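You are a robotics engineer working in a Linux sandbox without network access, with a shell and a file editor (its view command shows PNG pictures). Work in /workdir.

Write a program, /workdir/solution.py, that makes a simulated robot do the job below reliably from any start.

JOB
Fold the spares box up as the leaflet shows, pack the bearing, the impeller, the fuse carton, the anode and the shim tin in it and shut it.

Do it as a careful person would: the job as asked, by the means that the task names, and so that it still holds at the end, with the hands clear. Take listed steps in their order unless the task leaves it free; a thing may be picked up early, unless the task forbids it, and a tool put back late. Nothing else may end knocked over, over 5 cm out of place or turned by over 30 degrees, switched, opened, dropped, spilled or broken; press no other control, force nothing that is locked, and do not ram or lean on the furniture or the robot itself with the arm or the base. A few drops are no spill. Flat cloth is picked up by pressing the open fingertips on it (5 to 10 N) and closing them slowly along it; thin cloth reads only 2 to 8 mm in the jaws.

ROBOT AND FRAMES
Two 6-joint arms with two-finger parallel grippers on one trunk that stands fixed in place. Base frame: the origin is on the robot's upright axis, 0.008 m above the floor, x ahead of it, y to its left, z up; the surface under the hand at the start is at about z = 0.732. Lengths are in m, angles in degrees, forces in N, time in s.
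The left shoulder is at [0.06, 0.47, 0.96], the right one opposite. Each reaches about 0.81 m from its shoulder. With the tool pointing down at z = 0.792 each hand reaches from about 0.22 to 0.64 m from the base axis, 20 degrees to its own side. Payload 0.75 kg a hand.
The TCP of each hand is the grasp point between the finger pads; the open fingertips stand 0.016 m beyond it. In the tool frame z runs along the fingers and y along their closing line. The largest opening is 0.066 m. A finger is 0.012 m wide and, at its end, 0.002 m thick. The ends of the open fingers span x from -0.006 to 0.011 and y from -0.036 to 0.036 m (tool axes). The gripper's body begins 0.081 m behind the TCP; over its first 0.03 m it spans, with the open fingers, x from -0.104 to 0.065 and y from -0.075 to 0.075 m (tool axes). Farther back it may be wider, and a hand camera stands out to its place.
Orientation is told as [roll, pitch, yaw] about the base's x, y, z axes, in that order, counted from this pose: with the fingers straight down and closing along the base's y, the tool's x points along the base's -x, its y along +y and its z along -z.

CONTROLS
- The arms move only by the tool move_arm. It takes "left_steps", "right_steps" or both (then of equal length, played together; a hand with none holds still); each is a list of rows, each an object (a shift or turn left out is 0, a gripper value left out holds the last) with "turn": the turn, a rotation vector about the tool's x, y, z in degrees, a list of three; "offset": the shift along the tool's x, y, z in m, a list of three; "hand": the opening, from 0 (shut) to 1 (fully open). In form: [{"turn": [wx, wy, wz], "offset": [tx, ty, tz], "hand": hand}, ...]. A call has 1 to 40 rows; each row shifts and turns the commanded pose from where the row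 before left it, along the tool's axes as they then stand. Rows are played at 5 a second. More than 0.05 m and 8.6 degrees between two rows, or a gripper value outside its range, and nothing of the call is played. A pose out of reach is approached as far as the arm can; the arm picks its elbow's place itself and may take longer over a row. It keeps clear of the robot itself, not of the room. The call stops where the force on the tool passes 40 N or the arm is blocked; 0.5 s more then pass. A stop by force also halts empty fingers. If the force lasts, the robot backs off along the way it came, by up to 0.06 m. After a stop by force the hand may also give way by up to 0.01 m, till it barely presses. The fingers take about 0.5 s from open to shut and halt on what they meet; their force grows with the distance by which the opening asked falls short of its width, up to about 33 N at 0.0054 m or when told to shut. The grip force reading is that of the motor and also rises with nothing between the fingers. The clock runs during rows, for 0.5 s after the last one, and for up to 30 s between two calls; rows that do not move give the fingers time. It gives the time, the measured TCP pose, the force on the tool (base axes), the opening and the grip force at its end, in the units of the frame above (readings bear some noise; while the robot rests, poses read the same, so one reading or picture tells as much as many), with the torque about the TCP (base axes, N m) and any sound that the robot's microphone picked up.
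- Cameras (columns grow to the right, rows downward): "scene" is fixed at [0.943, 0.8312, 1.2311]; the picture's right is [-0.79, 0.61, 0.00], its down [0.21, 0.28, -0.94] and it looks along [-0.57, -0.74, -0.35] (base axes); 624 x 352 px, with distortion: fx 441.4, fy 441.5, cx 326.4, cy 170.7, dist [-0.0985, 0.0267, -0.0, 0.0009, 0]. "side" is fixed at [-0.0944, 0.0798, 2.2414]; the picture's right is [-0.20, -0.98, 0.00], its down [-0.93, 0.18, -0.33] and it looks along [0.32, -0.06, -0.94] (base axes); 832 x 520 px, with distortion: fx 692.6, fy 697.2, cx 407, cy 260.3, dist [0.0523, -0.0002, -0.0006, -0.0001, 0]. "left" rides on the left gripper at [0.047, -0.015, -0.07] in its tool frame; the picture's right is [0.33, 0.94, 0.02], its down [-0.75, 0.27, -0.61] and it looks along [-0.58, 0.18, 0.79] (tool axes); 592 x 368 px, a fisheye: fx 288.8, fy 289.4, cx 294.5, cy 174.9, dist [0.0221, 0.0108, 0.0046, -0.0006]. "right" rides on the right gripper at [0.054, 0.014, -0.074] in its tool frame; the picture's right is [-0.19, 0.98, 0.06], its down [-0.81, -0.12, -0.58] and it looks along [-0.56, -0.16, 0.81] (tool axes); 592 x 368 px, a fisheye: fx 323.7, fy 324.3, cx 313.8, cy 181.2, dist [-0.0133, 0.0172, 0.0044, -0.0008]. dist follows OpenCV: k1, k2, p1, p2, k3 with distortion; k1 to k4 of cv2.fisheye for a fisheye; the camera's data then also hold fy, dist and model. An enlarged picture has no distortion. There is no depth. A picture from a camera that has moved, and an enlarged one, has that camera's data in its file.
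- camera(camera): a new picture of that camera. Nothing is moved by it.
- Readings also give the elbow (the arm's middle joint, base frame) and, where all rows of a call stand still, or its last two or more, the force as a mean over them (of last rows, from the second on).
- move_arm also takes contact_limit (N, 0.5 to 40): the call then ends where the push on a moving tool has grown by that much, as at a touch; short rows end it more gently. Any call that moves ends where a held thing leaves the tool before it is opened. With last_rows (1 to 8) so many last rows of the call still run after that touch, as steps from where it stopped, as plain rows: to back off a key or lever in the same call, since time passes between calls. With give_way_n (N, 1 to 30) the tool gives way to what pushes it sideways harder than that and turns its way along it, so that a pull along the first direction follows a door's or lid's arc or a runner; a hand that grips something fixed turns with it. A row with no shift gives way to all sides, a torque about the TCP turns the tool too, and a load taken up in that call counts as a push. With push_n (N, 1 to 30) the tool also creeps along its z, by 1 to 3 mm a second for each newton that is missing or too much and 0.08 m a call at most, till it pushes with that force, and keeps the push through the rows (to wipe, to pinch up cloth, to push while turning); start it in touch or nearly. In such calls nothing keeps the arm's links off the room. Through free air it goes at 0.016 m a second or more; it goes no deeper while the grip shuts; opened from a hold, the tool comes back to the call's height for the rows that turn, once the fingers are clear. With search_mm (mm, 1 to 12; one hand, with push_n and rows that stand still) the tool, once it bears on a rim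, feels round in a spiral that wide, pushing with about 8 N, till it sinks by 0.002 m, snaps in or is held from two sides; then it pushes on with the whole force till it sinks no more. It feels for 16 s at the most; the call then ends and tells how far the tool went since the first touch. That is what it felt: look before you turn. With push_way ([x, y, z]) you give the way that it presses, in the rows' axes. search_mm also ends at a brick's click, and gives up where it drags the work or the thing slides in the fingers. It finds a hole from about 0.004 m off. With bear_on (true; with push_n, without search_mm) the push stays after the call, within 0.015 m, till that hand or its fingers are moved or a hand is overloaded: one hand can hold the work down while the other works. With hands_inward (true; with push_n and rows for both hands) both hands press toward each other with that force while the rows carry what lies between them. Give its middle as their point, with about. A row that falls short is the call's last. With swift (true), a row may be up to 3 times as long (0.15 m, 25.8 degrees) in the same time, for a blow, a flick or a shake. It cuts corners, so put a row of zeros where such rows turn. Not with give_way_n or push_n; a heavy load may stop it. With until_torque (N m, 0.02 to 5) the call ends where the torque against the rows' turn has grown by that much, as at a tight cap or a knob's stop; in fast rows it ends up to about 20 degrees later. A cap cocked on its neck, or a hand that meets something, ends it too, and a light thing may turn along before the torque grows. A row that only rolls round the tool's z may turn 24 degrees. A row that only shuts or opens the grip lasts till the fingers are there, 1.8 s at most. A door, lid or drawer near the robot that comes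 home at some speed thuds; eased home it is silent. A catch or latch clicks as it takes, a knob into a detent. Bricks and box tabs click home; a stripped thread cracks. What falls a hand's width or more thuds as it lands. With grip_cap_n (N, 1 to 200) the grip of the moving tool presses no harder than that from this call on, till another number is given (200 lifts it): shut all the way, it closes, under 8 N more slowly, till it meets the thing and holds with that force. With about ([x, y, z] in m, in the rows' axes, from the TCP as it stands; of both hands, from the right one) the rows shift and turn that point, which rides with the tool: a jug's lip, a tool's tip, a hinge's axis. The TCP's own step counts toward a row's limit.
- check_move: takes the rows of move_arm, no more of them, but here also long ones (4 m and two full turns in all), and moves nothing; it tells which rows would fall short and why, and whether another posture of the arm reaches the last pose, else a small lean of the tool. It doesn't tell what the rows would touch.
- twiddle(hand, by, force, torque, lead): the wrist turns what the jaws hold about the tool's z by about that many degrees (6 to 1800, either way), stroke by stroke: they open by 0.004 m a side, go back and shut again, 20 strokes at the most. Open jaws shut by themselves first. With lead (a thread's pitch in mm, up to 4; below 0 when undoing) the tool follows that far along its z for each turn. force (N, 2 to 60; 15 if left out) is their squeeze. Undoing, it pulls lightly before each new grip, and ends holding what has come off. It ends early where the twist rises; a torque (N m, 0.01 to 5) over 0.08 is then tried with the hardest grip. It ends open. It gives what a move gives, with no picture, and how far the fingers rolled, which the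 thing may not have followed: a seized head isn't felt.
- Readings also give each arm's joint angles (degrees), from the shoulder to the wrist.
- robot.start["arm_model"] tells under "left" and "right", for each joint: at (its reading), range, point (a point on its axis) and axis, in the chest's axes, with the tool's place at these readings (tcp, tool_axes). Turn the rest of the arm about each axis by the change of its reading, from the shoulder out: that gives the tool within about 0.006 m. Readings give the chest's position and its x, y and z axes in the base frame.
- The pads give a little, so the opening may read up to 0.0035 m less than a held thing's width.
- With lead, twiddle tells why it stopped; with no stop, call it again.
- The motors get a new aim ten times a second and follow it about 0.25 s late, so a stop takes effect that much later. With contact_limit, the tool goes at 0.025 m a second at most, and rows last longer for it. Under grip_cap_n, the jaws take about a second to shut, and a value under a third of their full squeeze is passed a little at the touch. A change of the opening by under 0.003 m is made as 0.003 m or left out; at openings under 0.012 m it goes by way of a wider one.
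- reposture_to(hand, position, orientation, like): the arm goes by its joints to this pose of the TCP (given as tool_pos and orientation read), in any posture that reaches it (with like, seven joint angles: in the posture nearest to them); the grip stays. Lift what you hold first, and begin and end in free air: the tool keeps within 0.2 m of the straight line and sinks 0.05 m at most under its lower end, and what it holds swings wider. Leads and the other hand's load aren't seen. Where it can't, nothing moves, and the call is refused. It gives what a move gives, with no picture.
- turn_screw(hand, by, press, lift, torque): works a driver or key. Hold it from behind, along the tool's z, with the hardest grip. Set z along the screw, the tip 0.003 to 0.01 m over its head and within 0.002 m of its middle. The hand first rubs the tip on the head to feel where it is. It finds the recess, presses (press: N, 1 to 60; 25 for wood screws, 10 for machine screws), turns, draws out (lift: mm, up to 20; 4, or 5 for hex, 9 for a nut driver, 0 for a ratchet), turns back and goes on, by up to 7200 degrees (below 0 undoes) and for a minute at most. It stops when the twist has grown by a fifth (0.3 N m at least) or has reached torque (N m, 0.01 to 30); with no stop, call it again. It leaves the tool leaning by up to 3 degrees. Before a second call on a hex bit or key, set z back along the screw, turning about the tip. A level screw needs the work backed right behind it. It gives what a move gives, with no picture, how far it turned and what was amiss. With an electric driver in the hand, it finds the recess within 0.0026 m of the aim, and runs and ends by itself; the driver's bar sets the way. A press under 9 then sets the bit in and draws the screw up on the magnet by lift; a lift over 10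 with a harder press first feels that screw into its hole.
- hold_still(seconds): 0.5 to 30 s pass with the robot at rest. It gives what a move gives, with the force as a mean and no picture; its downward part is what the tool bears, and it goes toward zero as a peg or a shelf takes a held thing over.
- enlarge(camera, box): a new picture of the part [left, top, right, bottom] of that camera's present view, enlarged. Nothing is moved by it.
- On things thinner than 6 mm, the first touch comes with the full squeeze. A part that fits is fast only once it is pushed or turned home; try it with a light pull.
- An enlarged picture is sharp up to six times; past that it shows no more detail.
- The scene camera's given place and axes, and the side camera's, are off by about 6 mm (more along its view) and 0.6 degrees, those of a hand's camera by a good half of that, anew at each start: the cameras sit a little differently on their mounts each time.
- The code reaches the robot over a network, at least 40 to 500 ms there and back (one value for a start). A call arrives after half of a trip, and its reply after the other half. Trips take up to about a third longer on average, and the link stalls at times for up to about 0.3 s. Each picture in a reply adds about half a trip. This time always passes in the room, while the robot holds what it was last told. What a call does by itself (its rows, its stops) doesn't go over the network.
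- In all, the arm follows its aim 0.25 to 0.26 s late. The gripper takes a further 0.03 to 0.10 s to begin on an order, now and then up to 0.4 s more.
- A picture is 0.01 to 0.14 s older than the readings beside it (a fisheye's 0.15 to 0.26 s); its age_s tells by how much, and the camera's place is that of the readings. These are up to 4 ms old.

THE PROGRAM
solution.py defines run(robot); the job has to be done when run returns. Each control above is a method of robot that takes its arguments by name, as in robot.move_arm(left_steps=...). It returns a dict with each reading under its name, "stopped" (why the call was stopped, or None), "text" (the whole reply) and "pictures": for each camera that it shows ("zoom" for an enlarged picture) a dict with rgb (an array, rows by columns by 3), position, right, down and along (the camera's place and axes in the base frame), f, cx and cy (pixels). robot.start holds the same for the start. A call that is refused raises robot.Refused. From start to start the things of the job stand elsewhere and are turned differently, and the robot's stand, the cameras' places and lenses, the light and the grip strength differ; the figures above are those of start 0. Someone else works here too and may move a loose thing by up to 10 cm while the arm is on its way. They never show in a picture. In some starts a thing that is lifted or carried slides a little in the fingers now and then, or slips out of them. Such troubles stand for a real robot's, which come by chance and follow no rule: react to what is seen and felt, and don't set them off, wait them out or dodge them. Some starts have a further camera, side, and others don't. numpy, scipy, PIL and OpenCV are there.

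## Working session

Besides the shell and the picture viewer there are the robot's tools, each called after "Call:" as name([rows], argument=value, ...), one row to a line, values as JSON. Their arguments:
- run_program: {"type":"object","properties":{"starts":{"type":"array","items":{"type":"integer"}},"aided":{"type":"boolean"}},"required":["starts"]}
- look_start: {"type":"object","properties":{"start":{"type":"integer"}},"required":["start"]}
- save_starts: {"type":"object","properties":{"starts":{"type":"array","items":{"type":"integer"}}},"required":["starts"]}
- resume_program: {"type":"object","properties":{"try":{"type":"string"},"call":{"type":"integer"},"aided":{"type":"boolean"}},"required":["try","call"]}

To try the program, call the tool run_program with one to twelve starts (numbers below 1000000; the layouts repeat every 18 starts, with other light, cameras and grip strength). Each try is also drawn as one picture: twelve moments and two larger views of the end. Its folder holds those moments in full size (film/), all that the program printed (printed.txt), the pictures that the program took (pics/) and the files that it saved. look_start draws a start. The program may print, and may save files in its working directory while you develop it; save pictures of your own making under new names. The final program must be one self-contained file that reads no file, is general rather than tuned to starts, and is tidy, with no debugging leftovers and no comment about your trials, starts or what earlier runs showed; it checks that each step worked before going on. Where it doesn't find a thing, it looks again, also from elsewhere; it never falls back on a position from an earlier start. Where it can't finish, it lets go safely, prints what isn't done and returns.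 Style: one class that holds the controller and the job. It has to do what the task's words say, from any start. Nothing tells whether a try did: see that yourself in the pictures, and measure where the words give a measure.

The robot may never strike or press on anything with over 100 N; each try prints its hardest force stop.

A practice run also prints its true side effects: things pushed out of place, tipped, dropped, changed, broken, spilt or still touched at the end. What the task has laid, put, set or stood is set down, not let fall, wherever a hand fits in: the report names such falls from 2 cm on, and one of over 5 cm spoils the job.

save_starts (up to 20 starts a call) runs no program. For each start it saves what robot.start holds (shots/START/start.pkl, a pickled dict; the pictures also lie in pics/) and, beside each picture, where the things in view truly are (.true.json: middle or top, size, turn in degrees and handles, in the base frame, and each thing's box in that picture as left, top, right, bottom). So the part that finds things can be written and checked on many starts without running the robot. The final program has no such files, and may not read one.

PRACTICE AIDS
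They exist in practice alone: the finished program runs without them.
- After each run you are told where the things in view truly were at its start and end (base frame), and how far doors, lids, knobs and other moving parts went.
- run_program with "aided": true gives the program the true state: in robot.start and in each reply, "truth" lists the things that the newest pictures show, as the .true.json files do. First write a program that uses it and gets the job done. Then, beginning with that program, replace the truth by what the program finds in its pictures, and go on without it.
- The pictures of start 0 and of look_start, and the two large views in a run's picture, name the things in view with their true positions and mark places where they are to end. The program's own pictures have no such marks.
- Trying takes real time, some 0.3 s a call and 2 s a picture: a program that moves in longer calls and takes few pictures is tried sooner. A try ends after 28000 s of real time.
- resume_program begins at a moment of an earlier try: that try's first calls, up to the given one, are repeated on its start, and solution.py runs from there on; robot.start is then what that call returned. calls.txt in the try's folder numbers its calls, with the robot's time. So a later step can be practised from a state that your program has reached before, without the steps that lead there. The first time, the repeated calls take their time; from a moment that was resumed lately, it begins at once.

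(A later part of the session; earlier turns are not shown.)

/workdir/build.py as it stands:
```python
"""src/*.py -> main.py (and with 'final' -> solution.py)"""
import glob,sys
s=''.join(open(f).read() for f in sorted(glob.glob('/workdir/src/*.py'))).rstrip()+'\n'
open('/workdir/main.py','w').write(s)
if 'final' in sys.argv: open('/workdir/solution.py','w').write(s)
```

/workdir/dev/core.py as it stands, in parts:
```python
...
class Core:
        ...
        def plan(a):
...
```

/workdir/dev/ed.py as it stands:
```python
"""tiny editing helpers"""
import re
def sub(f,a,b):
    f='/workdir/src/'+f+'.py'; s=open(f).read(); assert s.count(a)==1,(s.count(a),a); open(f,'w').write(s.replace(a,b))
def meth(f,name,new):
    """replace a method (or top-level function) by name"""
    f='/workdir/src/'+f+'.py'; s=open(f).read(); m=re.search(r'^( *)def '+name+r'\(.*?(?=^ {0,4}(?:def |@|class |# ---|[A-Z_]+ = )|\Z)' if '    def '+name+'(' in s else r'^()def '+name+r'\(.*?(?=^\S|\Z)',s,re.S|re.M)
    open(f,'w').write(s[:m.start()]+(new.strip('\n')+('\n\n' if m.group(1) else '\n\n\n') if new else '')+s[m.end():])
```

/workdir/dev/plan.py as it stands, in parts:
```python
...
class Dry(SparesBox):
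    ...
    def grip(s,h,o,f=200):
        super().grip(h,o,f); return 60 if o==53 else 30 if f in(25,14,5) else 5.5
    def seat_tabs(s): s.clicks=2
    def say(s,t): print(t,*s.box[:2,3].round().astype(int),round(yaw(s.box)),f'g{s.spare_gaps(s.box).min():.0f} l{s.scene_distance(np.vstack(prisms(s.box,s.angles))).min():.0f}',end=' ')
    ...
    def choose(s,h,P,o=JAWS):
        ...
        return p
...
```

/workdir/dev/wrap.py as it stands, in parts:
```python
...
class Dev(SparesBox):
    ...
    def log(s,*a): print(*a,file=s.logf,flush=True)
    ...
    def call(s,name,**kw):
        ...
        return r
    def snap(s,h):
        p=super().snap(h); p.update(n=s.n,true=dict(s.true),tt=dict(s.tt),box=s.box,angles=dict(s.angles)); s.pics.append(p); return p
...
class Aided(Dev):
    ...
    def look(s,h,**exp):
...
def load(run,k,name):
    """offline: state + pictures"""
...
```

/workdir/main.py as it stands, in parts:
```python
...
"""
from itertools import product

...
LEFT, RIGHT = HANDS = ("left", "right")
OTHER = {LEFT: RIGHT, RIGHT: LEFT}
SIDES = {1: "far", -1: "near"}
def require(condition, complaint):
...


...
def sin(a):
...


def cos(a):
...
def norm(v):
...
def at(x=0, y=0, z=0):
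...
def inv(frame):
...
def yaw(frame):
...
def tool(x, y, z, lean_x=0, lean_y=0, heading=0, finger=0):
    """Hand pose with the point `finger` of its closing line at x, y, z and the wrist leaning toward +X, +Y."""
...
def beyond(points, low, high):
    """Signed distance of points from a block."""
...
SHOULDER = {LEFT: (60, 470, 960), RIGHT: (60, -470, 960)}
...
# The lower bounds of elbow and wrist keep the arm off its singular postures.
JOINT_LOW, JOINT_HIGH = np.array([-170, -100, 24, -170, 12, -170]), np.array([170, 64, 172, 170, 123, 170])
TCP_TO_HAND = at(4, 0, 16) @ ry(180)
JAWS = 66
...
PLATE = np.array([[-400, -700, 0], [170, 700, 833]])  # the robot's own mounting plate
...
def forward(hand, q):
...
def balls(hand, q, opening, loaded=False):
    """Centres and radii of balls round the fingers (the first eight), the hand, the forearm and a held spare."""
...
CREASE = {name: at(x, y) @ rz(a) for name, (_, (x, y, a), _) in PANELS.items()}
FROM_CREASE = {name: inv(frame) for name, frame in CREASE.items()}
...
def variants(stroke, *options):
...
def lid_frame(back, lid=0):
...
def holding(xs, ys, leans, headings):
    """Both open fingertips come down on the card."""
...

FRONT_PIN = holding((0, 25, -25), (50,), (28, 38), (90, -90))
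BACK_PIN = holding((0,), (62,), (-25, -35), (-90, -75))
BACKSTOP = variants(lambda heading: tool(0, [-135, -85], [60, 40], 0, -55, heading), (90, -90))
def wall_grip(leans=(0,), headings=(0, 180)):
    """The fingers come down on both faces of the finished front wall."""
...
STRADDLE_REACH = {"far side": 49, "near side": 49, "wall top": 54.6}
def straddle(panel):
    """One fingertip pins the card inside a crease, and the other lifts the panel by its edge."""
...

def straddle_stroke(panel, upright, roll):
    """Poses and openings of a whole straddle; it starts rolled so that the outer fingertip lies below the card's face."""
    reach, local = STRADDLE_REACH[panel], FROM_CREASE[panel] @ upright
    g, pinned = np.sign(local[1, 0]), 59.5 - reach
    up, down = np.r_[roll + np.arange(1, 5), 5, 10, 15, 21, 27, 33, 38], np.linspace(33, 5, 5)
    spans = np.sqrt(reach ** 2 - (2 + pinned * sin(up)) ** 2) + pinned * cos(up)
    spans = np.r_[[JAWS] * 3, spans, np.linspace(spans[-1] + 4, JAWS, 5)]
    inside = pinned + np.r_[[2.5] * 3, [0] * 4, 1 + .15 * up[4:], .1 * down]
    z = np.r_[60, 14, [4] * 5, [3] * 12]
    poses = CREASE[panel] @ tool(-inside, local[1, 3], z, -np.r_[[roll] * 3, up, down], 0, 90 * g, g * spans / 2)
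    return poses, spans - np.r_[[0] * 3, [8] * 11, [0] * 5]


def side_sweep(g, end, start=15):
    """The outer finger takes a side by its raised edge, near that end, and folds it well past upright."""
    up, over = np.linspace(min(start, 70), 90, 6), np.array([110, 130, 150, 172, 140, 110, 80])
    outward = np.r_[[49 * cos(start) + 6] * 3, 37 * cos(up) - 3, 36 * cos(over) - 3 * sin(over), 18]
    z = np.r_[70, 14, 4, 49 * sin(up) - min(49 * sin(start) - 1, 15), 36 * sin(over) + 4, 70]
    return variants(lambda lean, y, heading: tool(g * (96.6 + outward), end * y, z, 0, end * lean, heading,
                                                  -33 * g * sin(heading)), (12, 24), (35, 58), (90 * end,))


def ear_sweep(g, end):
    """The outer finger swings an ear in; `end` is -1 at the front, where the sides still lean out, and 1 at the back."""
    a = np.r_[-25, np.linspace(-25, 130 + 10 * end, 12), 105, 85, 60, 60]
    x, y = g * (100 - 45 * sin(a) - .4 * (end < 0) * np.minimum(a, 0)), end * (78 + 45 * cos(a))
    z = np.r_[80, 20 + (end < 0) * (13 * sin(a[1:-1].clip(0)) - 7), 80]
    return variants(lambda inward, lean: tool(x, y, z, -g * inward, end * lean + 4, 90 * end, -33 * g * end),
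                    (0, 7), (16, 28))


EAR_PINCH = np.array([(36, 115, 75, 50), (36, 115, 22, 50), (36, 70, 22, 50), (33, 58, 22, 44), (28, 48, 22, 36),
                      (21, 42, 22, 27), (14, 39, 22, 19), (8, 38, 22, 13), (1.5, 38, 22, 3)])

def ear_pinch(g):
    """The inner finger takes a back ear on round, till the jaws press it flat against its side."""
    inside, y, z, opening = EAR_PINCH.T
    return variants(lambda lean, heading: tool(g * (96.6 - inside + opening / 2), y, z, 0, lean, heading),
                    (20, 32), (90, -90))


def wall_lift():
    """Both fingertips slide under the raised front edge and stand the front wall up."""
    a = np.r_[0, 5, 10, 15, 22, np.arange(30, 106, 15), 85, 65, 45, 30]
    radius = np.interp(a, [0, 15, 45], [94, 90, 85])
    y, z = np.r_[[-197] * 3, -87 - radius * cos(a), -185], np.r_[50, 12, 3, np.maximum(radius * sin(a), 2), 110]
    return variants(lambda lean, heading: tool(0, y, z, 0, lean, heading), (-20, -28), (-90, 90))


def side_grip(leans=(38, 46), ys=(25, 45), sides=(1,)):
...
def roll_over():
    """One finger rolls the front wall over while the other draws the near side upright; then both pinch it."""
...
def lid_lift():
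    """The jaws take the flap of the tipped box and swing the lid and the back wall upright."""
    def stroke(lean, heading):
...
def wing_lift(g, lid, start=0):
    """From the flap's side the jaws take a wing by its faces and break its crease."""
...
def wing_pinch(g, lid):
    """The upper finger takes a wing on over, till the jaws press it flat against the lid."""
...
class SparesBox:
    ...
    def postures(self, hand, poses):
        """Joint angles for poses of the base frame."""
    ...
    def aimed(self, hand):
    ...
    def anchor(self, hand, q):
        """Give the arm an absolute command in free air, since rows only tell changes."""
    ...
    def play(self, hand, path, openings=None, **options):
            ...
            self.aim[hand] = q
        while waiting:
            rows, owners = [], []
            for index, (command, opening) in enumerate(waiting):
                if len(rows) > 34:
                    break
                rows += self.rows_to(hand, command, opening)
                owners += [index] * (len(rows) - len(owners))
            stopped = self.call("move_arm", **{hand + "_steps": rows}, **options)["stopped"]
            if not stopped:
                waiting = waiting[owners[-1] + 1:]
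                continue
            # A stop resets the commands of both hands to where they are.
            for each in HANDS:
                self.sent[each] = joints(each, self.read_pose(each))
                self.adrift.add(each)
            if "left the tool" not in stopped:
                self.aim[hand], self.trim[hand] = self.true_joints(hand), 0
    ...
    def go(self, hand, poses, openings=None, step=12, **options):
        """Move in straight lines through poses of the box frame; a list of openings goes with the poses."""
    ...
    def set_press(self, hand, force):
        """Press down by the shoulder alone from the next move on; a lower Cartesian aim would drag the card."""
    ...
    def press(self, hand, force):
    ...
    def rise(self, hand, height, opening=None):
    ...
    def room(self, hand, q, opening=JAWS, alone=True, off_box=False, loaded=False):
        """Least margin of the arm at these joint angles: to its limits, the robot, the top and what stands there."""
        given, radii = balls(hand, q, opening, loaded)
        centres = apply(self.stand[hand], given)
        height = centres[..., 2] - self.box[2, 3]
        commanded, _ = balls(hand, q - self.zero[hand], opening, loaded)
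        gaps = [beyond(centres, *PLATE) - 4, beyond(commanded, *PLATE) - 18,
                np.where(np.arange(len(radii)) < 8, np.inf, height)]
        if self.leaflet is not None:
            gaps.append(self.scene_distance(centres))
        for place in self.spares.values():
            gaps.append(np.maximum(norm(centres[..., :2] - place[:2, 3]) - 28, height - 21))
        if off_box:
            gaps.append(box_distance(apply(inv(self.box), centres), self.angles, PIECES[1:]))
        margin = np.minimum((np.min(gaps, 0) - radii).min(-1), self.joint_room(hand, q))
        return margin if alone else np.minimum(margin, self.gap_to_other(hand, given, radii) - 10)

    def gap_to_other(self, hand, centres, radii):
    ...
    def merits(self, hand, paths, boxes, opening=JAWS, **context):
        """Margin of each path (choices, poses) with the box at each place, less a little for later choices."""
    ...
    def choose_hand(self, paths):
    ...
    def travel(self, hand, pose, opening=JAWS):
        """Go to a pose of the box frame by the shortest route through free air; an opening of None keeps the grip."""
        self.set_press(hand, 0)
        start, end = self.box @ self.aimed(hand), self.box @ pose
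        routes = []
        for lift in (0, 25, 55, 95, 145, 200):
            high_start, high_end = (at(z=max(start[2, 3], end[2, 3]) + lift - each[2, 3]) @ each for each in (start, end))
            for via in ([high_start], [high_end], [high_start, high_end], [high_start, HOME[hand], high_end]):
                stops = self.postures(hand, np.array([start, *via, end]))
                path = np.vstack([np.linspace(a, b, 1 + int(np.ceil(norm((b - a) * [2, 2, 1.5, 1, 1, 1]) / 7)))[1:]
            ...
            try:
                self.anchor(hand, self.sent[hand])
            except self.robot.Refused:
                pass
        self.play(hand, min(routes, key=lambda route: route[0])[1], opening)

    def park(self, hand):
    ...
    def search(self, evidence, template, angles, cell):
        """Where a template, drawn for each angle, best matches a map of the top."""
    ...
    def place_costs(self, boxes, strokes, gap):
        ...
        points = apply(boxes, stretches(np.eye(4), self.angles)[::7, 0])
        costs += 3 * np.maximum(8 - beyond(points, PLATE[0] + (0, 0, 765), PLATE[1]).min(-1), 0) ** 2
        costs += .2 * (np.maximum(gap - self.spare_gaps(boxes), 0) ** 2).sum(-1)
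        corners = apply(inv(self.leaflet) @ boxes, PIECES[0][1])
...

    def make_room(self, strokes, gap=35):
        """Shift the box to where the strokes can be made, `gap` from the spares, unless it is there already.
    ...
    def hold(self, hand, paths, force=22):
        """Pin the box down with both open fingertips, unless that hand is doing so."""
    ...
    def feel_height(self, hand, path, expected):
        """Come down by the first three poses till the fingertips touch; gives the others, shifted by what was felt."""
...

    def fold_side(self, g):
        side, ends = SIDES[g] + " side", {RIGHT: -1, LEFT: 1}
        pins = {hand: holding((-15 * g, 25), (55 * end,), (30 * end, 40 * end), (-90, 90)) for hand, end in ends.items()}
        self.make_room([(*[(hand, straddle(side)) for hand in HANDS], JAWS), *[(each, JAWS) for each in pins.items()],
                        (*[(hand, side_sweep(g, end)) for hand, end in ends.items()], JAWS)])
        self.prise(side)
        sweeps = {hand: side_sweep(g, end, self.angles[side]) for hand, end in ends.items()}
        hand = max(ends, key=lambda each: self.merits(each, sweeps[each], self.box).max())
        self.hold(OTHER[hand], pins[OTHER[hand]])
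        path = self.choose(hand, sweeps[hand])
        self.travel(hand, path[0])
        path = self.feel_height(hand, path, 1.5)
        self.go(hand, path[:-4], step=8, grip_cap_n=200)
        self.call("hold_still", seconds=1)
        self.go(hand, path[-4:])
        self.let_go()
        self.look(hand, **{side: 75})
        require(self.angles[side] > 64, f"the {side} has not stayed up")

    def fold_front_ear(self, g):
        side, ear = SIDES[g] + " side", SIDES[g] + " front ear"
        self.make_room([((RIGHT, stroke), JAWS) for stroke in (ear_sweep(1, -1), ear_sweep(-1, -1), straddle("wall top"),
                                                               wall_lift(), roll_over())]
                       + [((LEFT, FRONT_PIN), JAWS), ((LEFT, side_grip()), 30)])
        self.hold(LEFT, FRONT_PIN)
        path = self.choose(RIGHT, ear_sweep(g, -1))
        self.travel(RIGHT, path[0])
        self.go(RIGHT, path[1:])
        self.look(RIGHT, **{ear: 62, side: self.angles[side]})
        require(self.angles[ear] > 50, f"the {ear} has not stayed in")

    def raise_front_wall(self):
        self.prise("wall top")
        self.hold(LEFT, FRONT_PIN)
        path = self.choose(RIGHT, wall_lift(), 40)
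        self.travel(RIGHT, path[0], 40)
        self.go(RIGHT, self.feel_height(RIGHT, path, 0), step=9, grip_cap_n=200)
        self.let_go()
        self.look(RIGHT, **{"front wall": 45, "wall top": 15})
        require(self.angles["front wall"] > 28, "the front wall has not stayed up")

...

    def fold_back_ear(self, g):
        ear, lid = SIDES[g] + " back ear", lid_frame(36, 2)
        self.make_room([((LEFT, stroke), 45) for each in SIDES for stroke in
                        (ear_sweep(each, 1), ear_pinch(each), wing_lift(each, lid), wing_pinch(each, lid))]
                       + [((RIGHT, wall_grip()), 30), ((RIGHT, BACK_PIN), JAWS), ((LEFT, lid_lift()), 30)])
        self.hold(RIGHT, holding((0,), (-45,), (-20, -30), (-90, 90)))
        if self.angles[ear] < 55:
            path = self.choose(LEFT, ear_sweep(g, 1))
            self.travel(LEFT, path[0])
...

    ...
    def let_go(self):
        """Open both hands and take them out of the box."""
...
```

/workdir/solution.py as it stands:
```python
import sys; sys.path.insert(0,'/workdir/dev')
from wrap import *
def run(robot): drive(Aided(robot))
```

View /workdir/runs/062_start14/sheet.png

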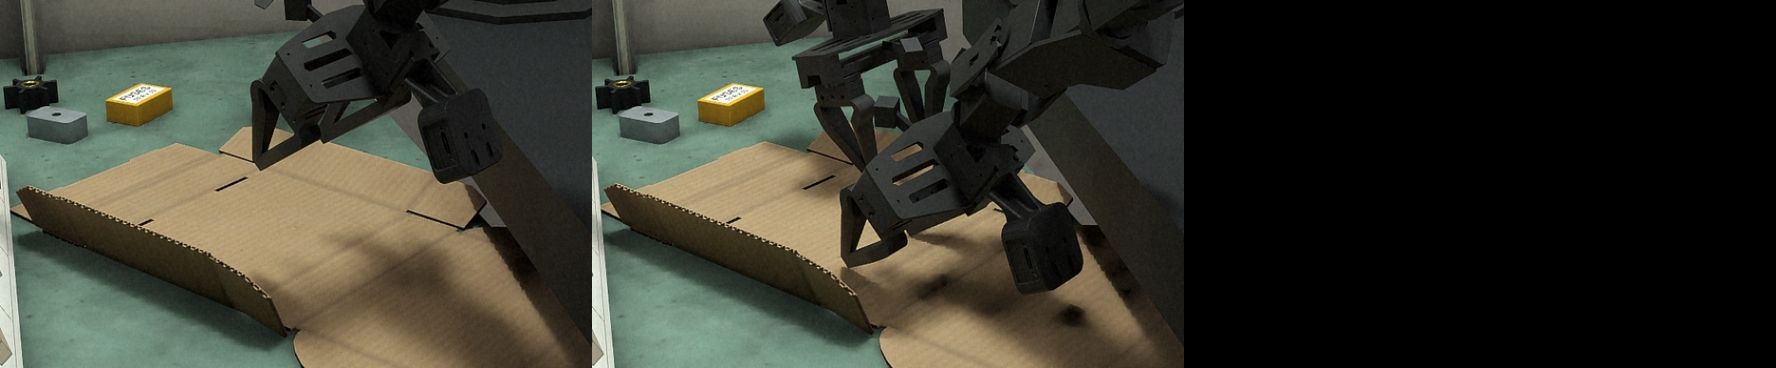

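```bash
cd /workdir && awk '$1>=164 && $1<=175' runs/062_start14/log.txt | cut -c1-250; cd dev; python3 - <<'EOF'
from wrap import *
s=load(62,14,'s1'); print(s.table, s.leaflet[:3,3], yaw(s.leaflet), s.box[:3,3], {h:s.zero[h] for h in HANDS})
s=load(62,14,'end'); p=[p for p in s.pics if p['n']<=166][-1]; s.box=[p for p in s.pics if p['n']>175][0]['box']; print(s.box[:3,3],yaw(s.box))
pins=holding((15, 25), (55,), (30, 40), (-90, 90)); m=s.merits(LEFT,pins,s.box); print(m); s.aim[LEFT]=s.postures(LEFT,s.box@pins[m.argmax()][-1])
sw=side_sweep(-1,-1,15); print(s.merits(RIGHT,sw,s.box,alone=False), s.merits(RIGHT,sw,s.box))
for v in sw: q=s.postures(RIGHT,s.box@v); print(s.gap_to_other(RIGHT,*balls(RIGHT,q,66))[:4], (beyond(balls(RIGHT,q-s.zero[RIGHT],66)[0],*PLATE)-balls(RIGHT,q,66)[1]).min(1)[:4],q[1])
EOF
```

```text
164 l hold/travel [15 56 73] w66 N0 P0  @3,0,-2,1
165 l fold_side/hold [13 55  6] w66 N0 P-0  @3,-0,-2,1
166 l hold/press [12 52  5] w66 N0 P20  @2,-3,-2,1
167 l hold/press [12 51  5] w66 N0 P22  @2,-5,-2,1
168 r travel/anchor [-150  -76   94] w0 N0 P0  @2,-5,-2,1
169 r fold_side/travel [-143  -67   94] w64 N0 P358  @1,-5,-2,-0 right hand out of reach, approached as far as the arm can: row 5 (row 5: the arm would meet the robot's body; short by 0.004 m and 4.0 degrees)
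170 r fold_side/travel [-143  -67   94] w64 N0 P380  @1,-5,-2,-0 right hand out of reach, approached as far as the arm can: row 1 (row 1: the arm would meet the robot's body; short by 0.001 m and 4.0 degrees)
171 r fold_side/feel_height [-106  -48   41] w64 N0 P217  @1,-5,-2,-0
172 r feel_height/press [-104  -48   41] w64 N0 P220  @1,-5,-2,-0
173 r fold_side [-104  -47   41] w64 N0 P265  @1,-5,-2,-0 right hand out of reach, approached as far as the arm can: row 1 (row 1: the arm would meet the robot's body; short by 0.013 m and 1.0 degrees)
175 r fold_side [-109  -32  114] w64 N0 P432  @1,-5,-2,-0
[[-355. -545.]
 [ 190.  580.]] [ 523.  -188.   741.3] 5.0 [ 314.3 -196.1  741.3] {'left': array([-0.7, -0.2, -0.1,  0.8, -0.7, -2.5]), 'right': array([-0.3,  0.1, -0.2, -0.6,  1.7,  2.4])}
[ 348.6 -214.5  741.3] 39.14939398466469
[-9.5 -4.8  6.9  8.2 -8.9 -4.6  6.4  5.4]
[25.  23.3 21.7 20. ] [25.  23.3 21.7 20. ]
[121.1 105.3 102.9  94.4] [75.5 63.4 61.4 76.9] [ 24.9  15.9 137.   22.5  32.   56.2]
[140.1 125.9 122.4 113. ] [90.2 77.6 75.9 91.5] [ 20.4  16.6 135.6  21.   33.5  53.1]
[121.7 107.4 106.9  96.4] [79.6 74.7 73.6 89.5] [ 16.7  20.3 134.1  35.2  40.8  37.6]
[140.7 126.7 126.4 117.5] [ 94.3  89.1  88.2 104.1] [ 12.7  21.2 132.1  32.5  42.8  36.3]
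```

```bash
cd /workdir/dev; grep -h "out of reach" ../runs/06[0-2]*/log.txt | cut -c1-60,140-260 | head; python3 - <<'EOF'
from wrap import *
s=load(62,14,'end'); p=[p for p in s.pics if p['n']<=166 and p['hand']==RIGHT][-1]; s.box=[p for p in s.pics if p['n']>175][0]['box']
print(p['n'],p['q']); q0=p['q']; q1=s.postures(RIGHT,s.box@side_sweep(-1,-1,15)[0,0])-s.zero[RIGHT]; print(q1)
for t in (0,.1,.2,.3):
    q=q0+t*(q1-q0); c,r=balls(RIGHT,q,66); d=beyond(c,*PLATE)-r; i=d.argmin(); print(t,(inv(s.box)@forward(RIGHT,q+s.zero[RIGHT]))[:3,3],i,c[i],r[i],d[i], (norm(c[:,:2]-(60,-470))-r).min())
EOF
```

```text
169 r fold_side/travel [-143  -67   94] w64 N0 P358  @1,-5,-he arm would meet the robot's body; short by 0.004 m and 4.0 degrees)
170 r fold_side/travel [-143  -67   94] w64 N0 P380  @1,-5,-he arm would meet the robot's body; short by 0.001 m and 4.0 degrees)
173 r fold_side [-104  -47   41] w64 N0 P265  @1,-5,-2,-0 riwould meet the robot's body; short by 0.013 m and 1.0 degrees)
160 [  6.8 -16.4 163.6  75.7  21.2 139.9]
[ 25.3   5.  135.8  17.8  41.8  60.5]
0 [-149.7  -73.3   93.3] 19 [ 158.5 -381.   917. ] 32.0 52.027664386883885 -32.75624516126114
0.1 [-140.4  -64.6   94.1] 19 [ 161.8 -392.4  912.2] 32.0 47.242889275557104 -21.403605073499644
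0.2 [-133.   -56.    93.8] 19 [ 170.1 -404.9  908.2] 32.0 43.22963409008395 -9.544697632417492
0.3 [-127.5  -48.    92.6] 19 [ 183.4 -416.9  905.3] 32.0 41.480453050631255 2.317067124751148
```

```bash
cd /workdir && cat > dev/pr.py <<'EOF'
import sys,re,glob
for d in sorted(glob.glob(f'/workdir/runs/{int(sys.argv[1]):03d}_*')):
    out=[];L=open(d+'/log.txt').read().split('\n')
    for i,l in enumerate(L):
        if 'prise/grip' in l and 'prise/press' in L[i-1]:
            g=lambda l:re.search(r'\[\s*(-?\d+)\s+(-?\d+)\s+(-?\d+)\] w(\d+) N(\S+) P(\S+) (.*?)@',l).groups()
            a,b=g(L[i-1]),g(l); ax=0 if abs(int(a[0]))>90 else 1; nm='fn'[int(a[0])<0] if ax==0 else 'w'
            res=''
            for m in L[i+1:i+7]:
                if 'prise' in m and 'travel' not in m: res+=g(m)[6].replace(' ','')
            out.append(f"{l.split()[1]}{nm} z{a[2]} d{abs(int(b[ax]))-abs(int(a[ax]))} w{b[3]}/{b[4]} {res}")
    print(d[-7:],' | '.join(out))
EOF
python3 dev/pr.py 62
```

```text
_start0 rf z-2 d3 w57/12 fs12 | rn z-2 d-1 w61/10 ns50ns21 | rw z-2 d-1 w58/10 iw15wt30wt9iw0
start13 rf z-2 d2 w57/10 fs15 | rn z-1 d-2 w56/8 ns19 | rw z-2 d2 w54/6  | rw z-1 d6 w54/3  | rw z-2 d-2 w60/11  | rw z-2 d5 w55/4  | rw z0 d6 w53/3  | rw z-1 d-3 w60/12 wt7 | rw z-2 d3 w56/8 iw14wt35iw1wt14
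start14 rf z-1 d2 w61/10 fs21 | rn z-2 d-2 w56/8 ns19nbe-1
_start2 lf z-2 d3 w58/10 fs16 | ln z-1 d5 w54/2  | rn z-1 d6 w55/8  | ln z-1 d-2 w61/10 ns45ns17 | rw z-2 d2 w56/7 wt9
_start3 lf z-2 d4 w57/10 fs19 | ln z-1 d4 w54/5  | ln z-1 d6 w53/0  | ln z-2 d-2 w61/10 ns48ns21 | rw z-1 d0 w59/10 iw25wt23iw7wt6 | rw z-1 d4 w54/2  | rw z-1 d-3 w59/10 iw39wt24wt7iw14
_start5 rf z-2 d3 w58/10 fs38fs20 | rn z-2 d-2 w58/10 ns50ns21
_start6 rf z-2 d2 w59/11 fs21fs19 | rn z-2 d0 w60/11 ns52ns22 | rw z-2 d2 w57/9 wt9iw2
_start9 rf z0 d5 w53/1  | rf z-1 d4 w54/4  | rf z-2 d-1 w64/10  | rf z-2 d3 w55/8 fs17 | rn z-2 d-3 w57/10 ns50ns21 | rw z-3 d2 w58/10 iw27wt22wt5iw8 | rw z-2 d5 w53/1  | rw z-2 d-2 w60/10 iw40wt22iw18wt7 | rw z-2 d3 w55/6 fw5 | rw z-2 d6 w53/2 fw5 | rw z-2 d-5 w55/7 iw46wt25iw39wt21iw20wt8fw5
```

```bash
cd /workdir/dev
cat > /tmp/e1.py <<'EOF'
import sys; sys.path.insert(0,'/workdir/dev')
from ed import *
sub('a_head','from itertools','from contextlib import suppress\nfrom itertools')
sub('a_head','[170, 64, 172,','[170, 64, 162,')
sub('a_head','HOME = ','TURRET = 112, 1050  # radius and top of what each arm stands on\nHOME = ')
sub('b_motion','''beyond(commanded, *PLATE) - 18,
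''','''beyond(commanded, *PLATE) - 18,
                np.maximum(norm((commanded - SHOULDER[hand])[..., :2]) - TURRET[0], commanded[..., 2] - TURRET[1]),
''')
sub('b_motion','''            stopped = self.call("move_arm", **{hand + "_steps": rows}, **options)["stopped"]
''','''            reply = self.call("move_arm", **{hand + "_steps": rows}, **options)
            stopped = reply["stopped"] or "out of reach" in reply["text"] and f"the {hand} hand does not reach"
''')
sub('b_motion','''            try:
                self.anchor(hand, self.sent[hand])
            except self.robot.Refused:
                pass
''','''            with suppress(self.robot.Refused):
                self.anchor(hand, self.sent[hand])
''')
meth('a_strokes','straddle_stroke','''
def straddle_stroke(panel, upright, roll):
    """Poses and openings of a whole straddle; it starts rolled so that the outer fingertip lies below the card's face."""
    reach, local = STRADDLE_REACH[panel], FROM_CREASE[panel] @ upright
    g, pinned, most = np.sign(local[1, 0]), 59.5 - reach, 31 if panel == "wall top" else 38
    up, down = np.r_[roll + np.arange(1, 5), np.linspace(6, most, 7)], np.linspace(most - 5, 5, 5)
    spans = np.sqrt(reach ** 2 - (2 + pinned * sin(up)) ** 2) + pinned * cos(up)
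    spans = np.r_[[JAWS] * 3, spans, np.linspace(spans[-1] + 4, JAWS, 5)]
    inside = pinned + np.r_[[3] * 3, [1] * 4, 1 + .15 * up[4:], .1 * down]
    z = np.r_[60, 14, [4] * 5, [3] * 12]
    poses = CREASE[panel] @ tool(-inside, local[1, 3], z, -np.r_[[roll] * 3, up, down], 0, 90 * g, g * spans / 2)
    return poses, spans - np.r_[[0] * 3, [8] * 11, [0] * 5]
''')
meth('a_strokes','side_sweep','''
def side_sweep(g, end, start=15):
    """The outer finger takes a side by its raised edge, near that end, and folds it well past upright."""
    up, over = np.linspace(min(start, 70), 90, 6), np.array([110, 130, 150, 166, 140, 110, 80])
    outward = np.r_[[49 * cos(start) + 6] * 4, 37 * cos(up) - 3, 36 * cos(over) - 3 * sin(over), 18]
    z = np.r_[70, 14, 2, 1.5, np.maximum(49 * sin(up) - 15, 1.5), 36 * sin(over) + 4, 70]
    return variants(lambda lean, y, heading: tool(g * (96.6 + outward), end * y, z, 3 * g, end * lean, heading,
                                                  -33 * g * sin(heading)), (12, 24), (35, 58), (90 * end,))
''')
meth('a_strokes','ear_sweep','''
def ear_sweep(g, end, start=0):
    """The outer finger swings an ear in; `end` is -1 at the front, where the sides still lean out, and 1 at the back."""
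    first = min(start, 0) - 25
    a = np.r_[first, np.linspace(first, 130 + 10 * end, 12), 105, 85, 60, 60]
    x, y = g * (100 - 45 * sin(a) - .4 * (end < 0) * a.clip(-25, 0)), end * (78 + 45 * cos(a))
    z = np.r_[80, 20 + (end < 0) * (13 * sin(a[1:-1].clip(0)) - 7), 80]
    return variants(lambda inward, lean: tool(x, y, z, -g * inward, end * lean + 4, 90 * end, -33 * g * end),
                    (0, 7), (16, 28))
''')
sub('a_strokes','[(36, 115, 75, 50), (36, 115, 22, 50), (36, 70, 22, 50),','[(36, 118, 75, 54), (36, 118, 22, 54), (36, 70, 22, 54),')
meth('a_strokes','ear_pinch','''
def ear_pinch(g, end, side=85):
    """The inner finger takes an ear on round, till the jaws press it flat against its side."""
    inside, y, z, opening = EAR_PINCH.T
    x = g * (96.6 + 24 * cos(side) * inside / inside[0] - inside + opening / 2)
    return variants(lambda lean, heading: tool(x, end * y, z, 0, end * lean, end * heading), (20, 32), (90, -90))
''')
sub('a_strokes','''FRONT_PIN = holding((0, 25, -25), (50,), (28, 38), (90, -90))
''','''PINS = {LEFT: holding((0, 20, -20), (50,), (28, 38), (90, -90)), RIGHT: holding((0,), (-45,), (-20, -30), (-90, 90))}
''')
meth('e_job','prise','''
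    def load_offset(self, hand, panel, force):
        """How far toward a panel's edge, from the middle between the fingertips, the hand bears on what is under it."""
        along = (self.box @ CREASE[panel])[:3, 1]
        return -1000 * along @ self.reply[hand + "_wrist_torque"] / force

    def prise(self, *panels):
        """Lift a flat panel, with those that follow it, far enough that the edge stays off the top."""
        panel = panels[0]
        for offset in (-12, -5, -18, -12, 0, -22):
            if sum(self.angles[each] for each in panels) > 8:
                return
            self.let_go()
            hand, path = self.choose_hand(straddle(panel))
            poses, openings = straddle_stroke(panel, path[0], -3.8)
            self.travel(hand, poses[0])
            self.go(hand, poses[1:3], step=15)
            self.press(hand, 26)
            for roll in np.arange(-3.1, 2, .7):
                if self.load_offset(hand, panel, 26) < offset:
                    break
                poses, openings = straddle_stroke(panel, path[0], roll)
                self.go(hand, poses[2])
            if self.grip(hand, 54, 12) > 56:
                self.go(hand, poses[3:-5], openings[3:-5])
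            self.set_press(hand, 4)
            self.grip(hand, self.opening(hand) + 6, 12)
            if np.allclose(self.aimed(hand), poses[-6], atol=.1):
                self.go(hand, poses[-5:], openings[-5:])
            self.rise(hand, 75, JAWS)
            self.look(hand, **dict.fromkeys(panels, 14 / len(panels)))
        require(sum(self.angles[each] for each in panels) > 8, f"the {panel} does not come off the top")
''')
meth('e_job','fold_side','''
    def fold_side(self, g):
        side, ends = SIDES[g] + " side", {RIGHT: -1, LEFT: 1}
        if self.angles[side] > 68:
            return
        pins = {hand: holding((-15 * g, 12 - 13 * g), (55 * end,), (30 * end, 40 * end), (-90, 90))
                for hand, end in ends.items()}
        self.make_room([(*[(hand, straddle(side)) for hand in HANDS], JAWS), *[(each, JAWS) for each in pins.items()],
                        (*[(hand, side_sweep(g, end)) for hand, end in ends.items()], JAWS)])
        self.prise(side)
        sweeps = {hand: side_sweep(g, end, self.angles[side]) for hand, end in ends.items()}
        hand = max(ends, key=lambda each: self.merits(each, sweeps[each], self.box).max())
        self.hold(OTHER[hand], pins[OTHER[hand]])
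        path = self.choose(hand, sweeps[hand])
        self.travel(hand, path[0])
        path = self.feel_height(hand, path, 0)
        self.go(hand, path[:-6], step=8, grip_cap_n=200)
        with suppress(RuntimeError):  # the ears may stop the last of the stroke
            self.go(hand, path[-6:-4], step=5)
            self.call("hold_still", seconds=1)
        self.go(hand, path[-4:])
        self.let_go()
        self.look(hand, **{side: 75, SIDES[g] + " front ear": -8, SIDES[g] + " back ear": -8})
        require(self.angles[side] > 66, f"the {side} has not stayed up")

    def fold_ear(self, g, end):
        hand = LEFT if end > 0 else RIGHT
        side, ear = SIDES[g] + " side", SIDES[g] + (" back ear" if end > 0 else " front ear")
        self.hold(OTHER[hand], PINS[OTHER[hand]])
        if self.angles[ear] < 55:
            path = self.choose(hand, ear_sweep(g, end, self.angles[ear]))
            self.travel(hand, path[0])
            self.go(hand, path[1:])
            self.angles[ear] = 65
        path, openings = self.choose(hand, ear_pinch(g, end, self.angles[side]), 45), EAR_PINCH[:, 3]
        self.travel(hand, path[0], openings[0])
        self.go(hand, path[1:], openings[1:], step=15, grip_cap_n=200)
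        doubled = 4.5 < self.grip(hand, 0) < 11
        self.grip(hand, 14)
        self.go(hand, [*path[-2:1:-1], at(0, -20 * end) @ path[0]], [*openings[-2:1:-1], openings[0]], step=15)
        self.look(hand, **{ear: 92, side: self.angles[side]})
        require(doubled, f"the {ear} was not pressed flat")
''')
meth('e_job','fold_front_ear','''
    def fold_front_ear(self, g):
        strokes = [stroke(each, -1) for each in SIDES for stroke in (ear_sweep, ear_pinch)]
        self.make_room([((RIGHT, stroke), 55) for stroke in (*strokes, straddle("wall top"), wall_lift(), roll_over())]
                       + [((LEFT, PINS[LEFT]), JAWS), ((LEFT, side_grip()), 30)])
        self.fold_ear(g, -1)
''')
sub('e_job','self.prise("wall top")','self.prise("wall top", "inner wall")')
sub('e_job','self.hold(LEFT, FRONT_PIN)','self.hold(LEFT, PINS[LEFT])')
meth('e_job','fold_back_ear','''
    def fold_back_ear(self, g):
        lid = lid_frame(36, 2)
        self.make_room([((LEFT, stroke), 45) for each in SIDES for stroke in
                        (ear_sweep(each, 1), ear_pinch(each, 1), wing_lift(each, lid), wing_pinch(each, lid))]
                       + [((RIGHT, wall_grip()), 30), ((RIGHT, BACK_PIN), JAWS), ((LEFT, lid_lift()), 30)])
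        self.fold_ear(g, 1)
''')
sub('e_job','''        costs += 3 * np.maximum(8 - beyond(points, PLATE[0] + (0, 0, 765), PLATE[1]).min(-1), 0) ** 2
''','''        margin = np.minimum(beyond(points, PLATE[0] + (0, 0, 765), PLATE[1]), points[..., 0] - 105)
        costs += 3 * np.maximum(8 - margin.min(-1), 0) ** 2
''')
sub('a_strokes','''y, z = np.r_[[-197] * 3, -87 - radius * cos(a), -185], np.r_[50, 12, 3, np''','''y, z = np.r_[[-197] * 4, -87 - radius * cos(a), -185], np.r_[50, 12, 3, 2.5, np''')
EOF
python3 /tmp/e1.py && python3 - <<'EOF'
f='/workdir/dev/wrap.py'; s=open(f).read()
s=s.replace("""    def snap(s,h):""","""    def load_offset(s,*a):
        v=super().load_offset(*a); s.log(f'OFF {v:.0f}'); return v
    def snap(s,h):""")
open(f,'w').write(s)
f='/workdir/dev/plan.py'; s=open(f).read()
s=s.replace("    def seat_tabs","    def load_offset(s,*a): return -30\n    def seat_tabs"); open(f,'w').write(s)
EOF
cd .. && python3 build.py && cd dev && time (python3 plan.py 8 0 1 3 4 5 > /tmp/p1.txt & python3 plan.py 8 7 9 10 11 12; wait; cat /tmp/p1.txt)
```

```text
7: 348 -158 2 g56 l1 1> 334 -158 2 g56 l13 2>> 355 -19 -27 g36 l9 [2r -5] 3>> 337 -104 24 g30 l3 [3r 1] [6r 1] T302 cpu7
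9: 378 -106 20 g60 l3 1> 367 -118 20 g67 l14 T229 cpu3
10: 298 -155 4 g26 l51 2>> 380 -160 9 g31 l4 3>> 341 -144 25 g39 l8 [3r -2] [6r -3] T283 cpu5
11: 346 -138 10 g46 l3 2>> 388 -144 6 g65 l4 3>> 340 -167 25 g72 l11 [3r 1] T280 cpu5
12: 371 -60 36 g20 l53 1> 413 -41 36 g30 l13 [1l 1] 3>> 379 -53 25 g32 l25 T245 cpu6
0: 318 -247 -1 g16 l14 1> 305 -219 -1 g46 l27 [2r -4] 2>> 395 -99 -6 g72 l5 3>> 348 -10 21 g77 l3 [3r -2] [6r -6] T302 cpu7
1: 328 -113 26 g58 l28 1> 343 -111 26 g53 l15 2>> 351 -113 28 g48 l29 [5r 1] T262 cpu4
3: 413 9 35 g58 l10 1> 406 -32 35 g30 l37 3>> 390 -44 18 g54 l22 T262 cpu5
4: 330 -87 2 g29 l7 [2l -6] 2>> 383 -53 -3 g3 l4 [2r -3] [2l -1] 3>> 345 24 17 g47 l4 !! 3 the right hand [6r -8] T249 cpu10
5: 363 -233 7 g7 l20 1> 356 -207 7 g34 l23 2>> 363 -205 22 g60 l24 T266 cpu4
real	0m31.495s
user	0m56.043s
sys	0m2.418s
```

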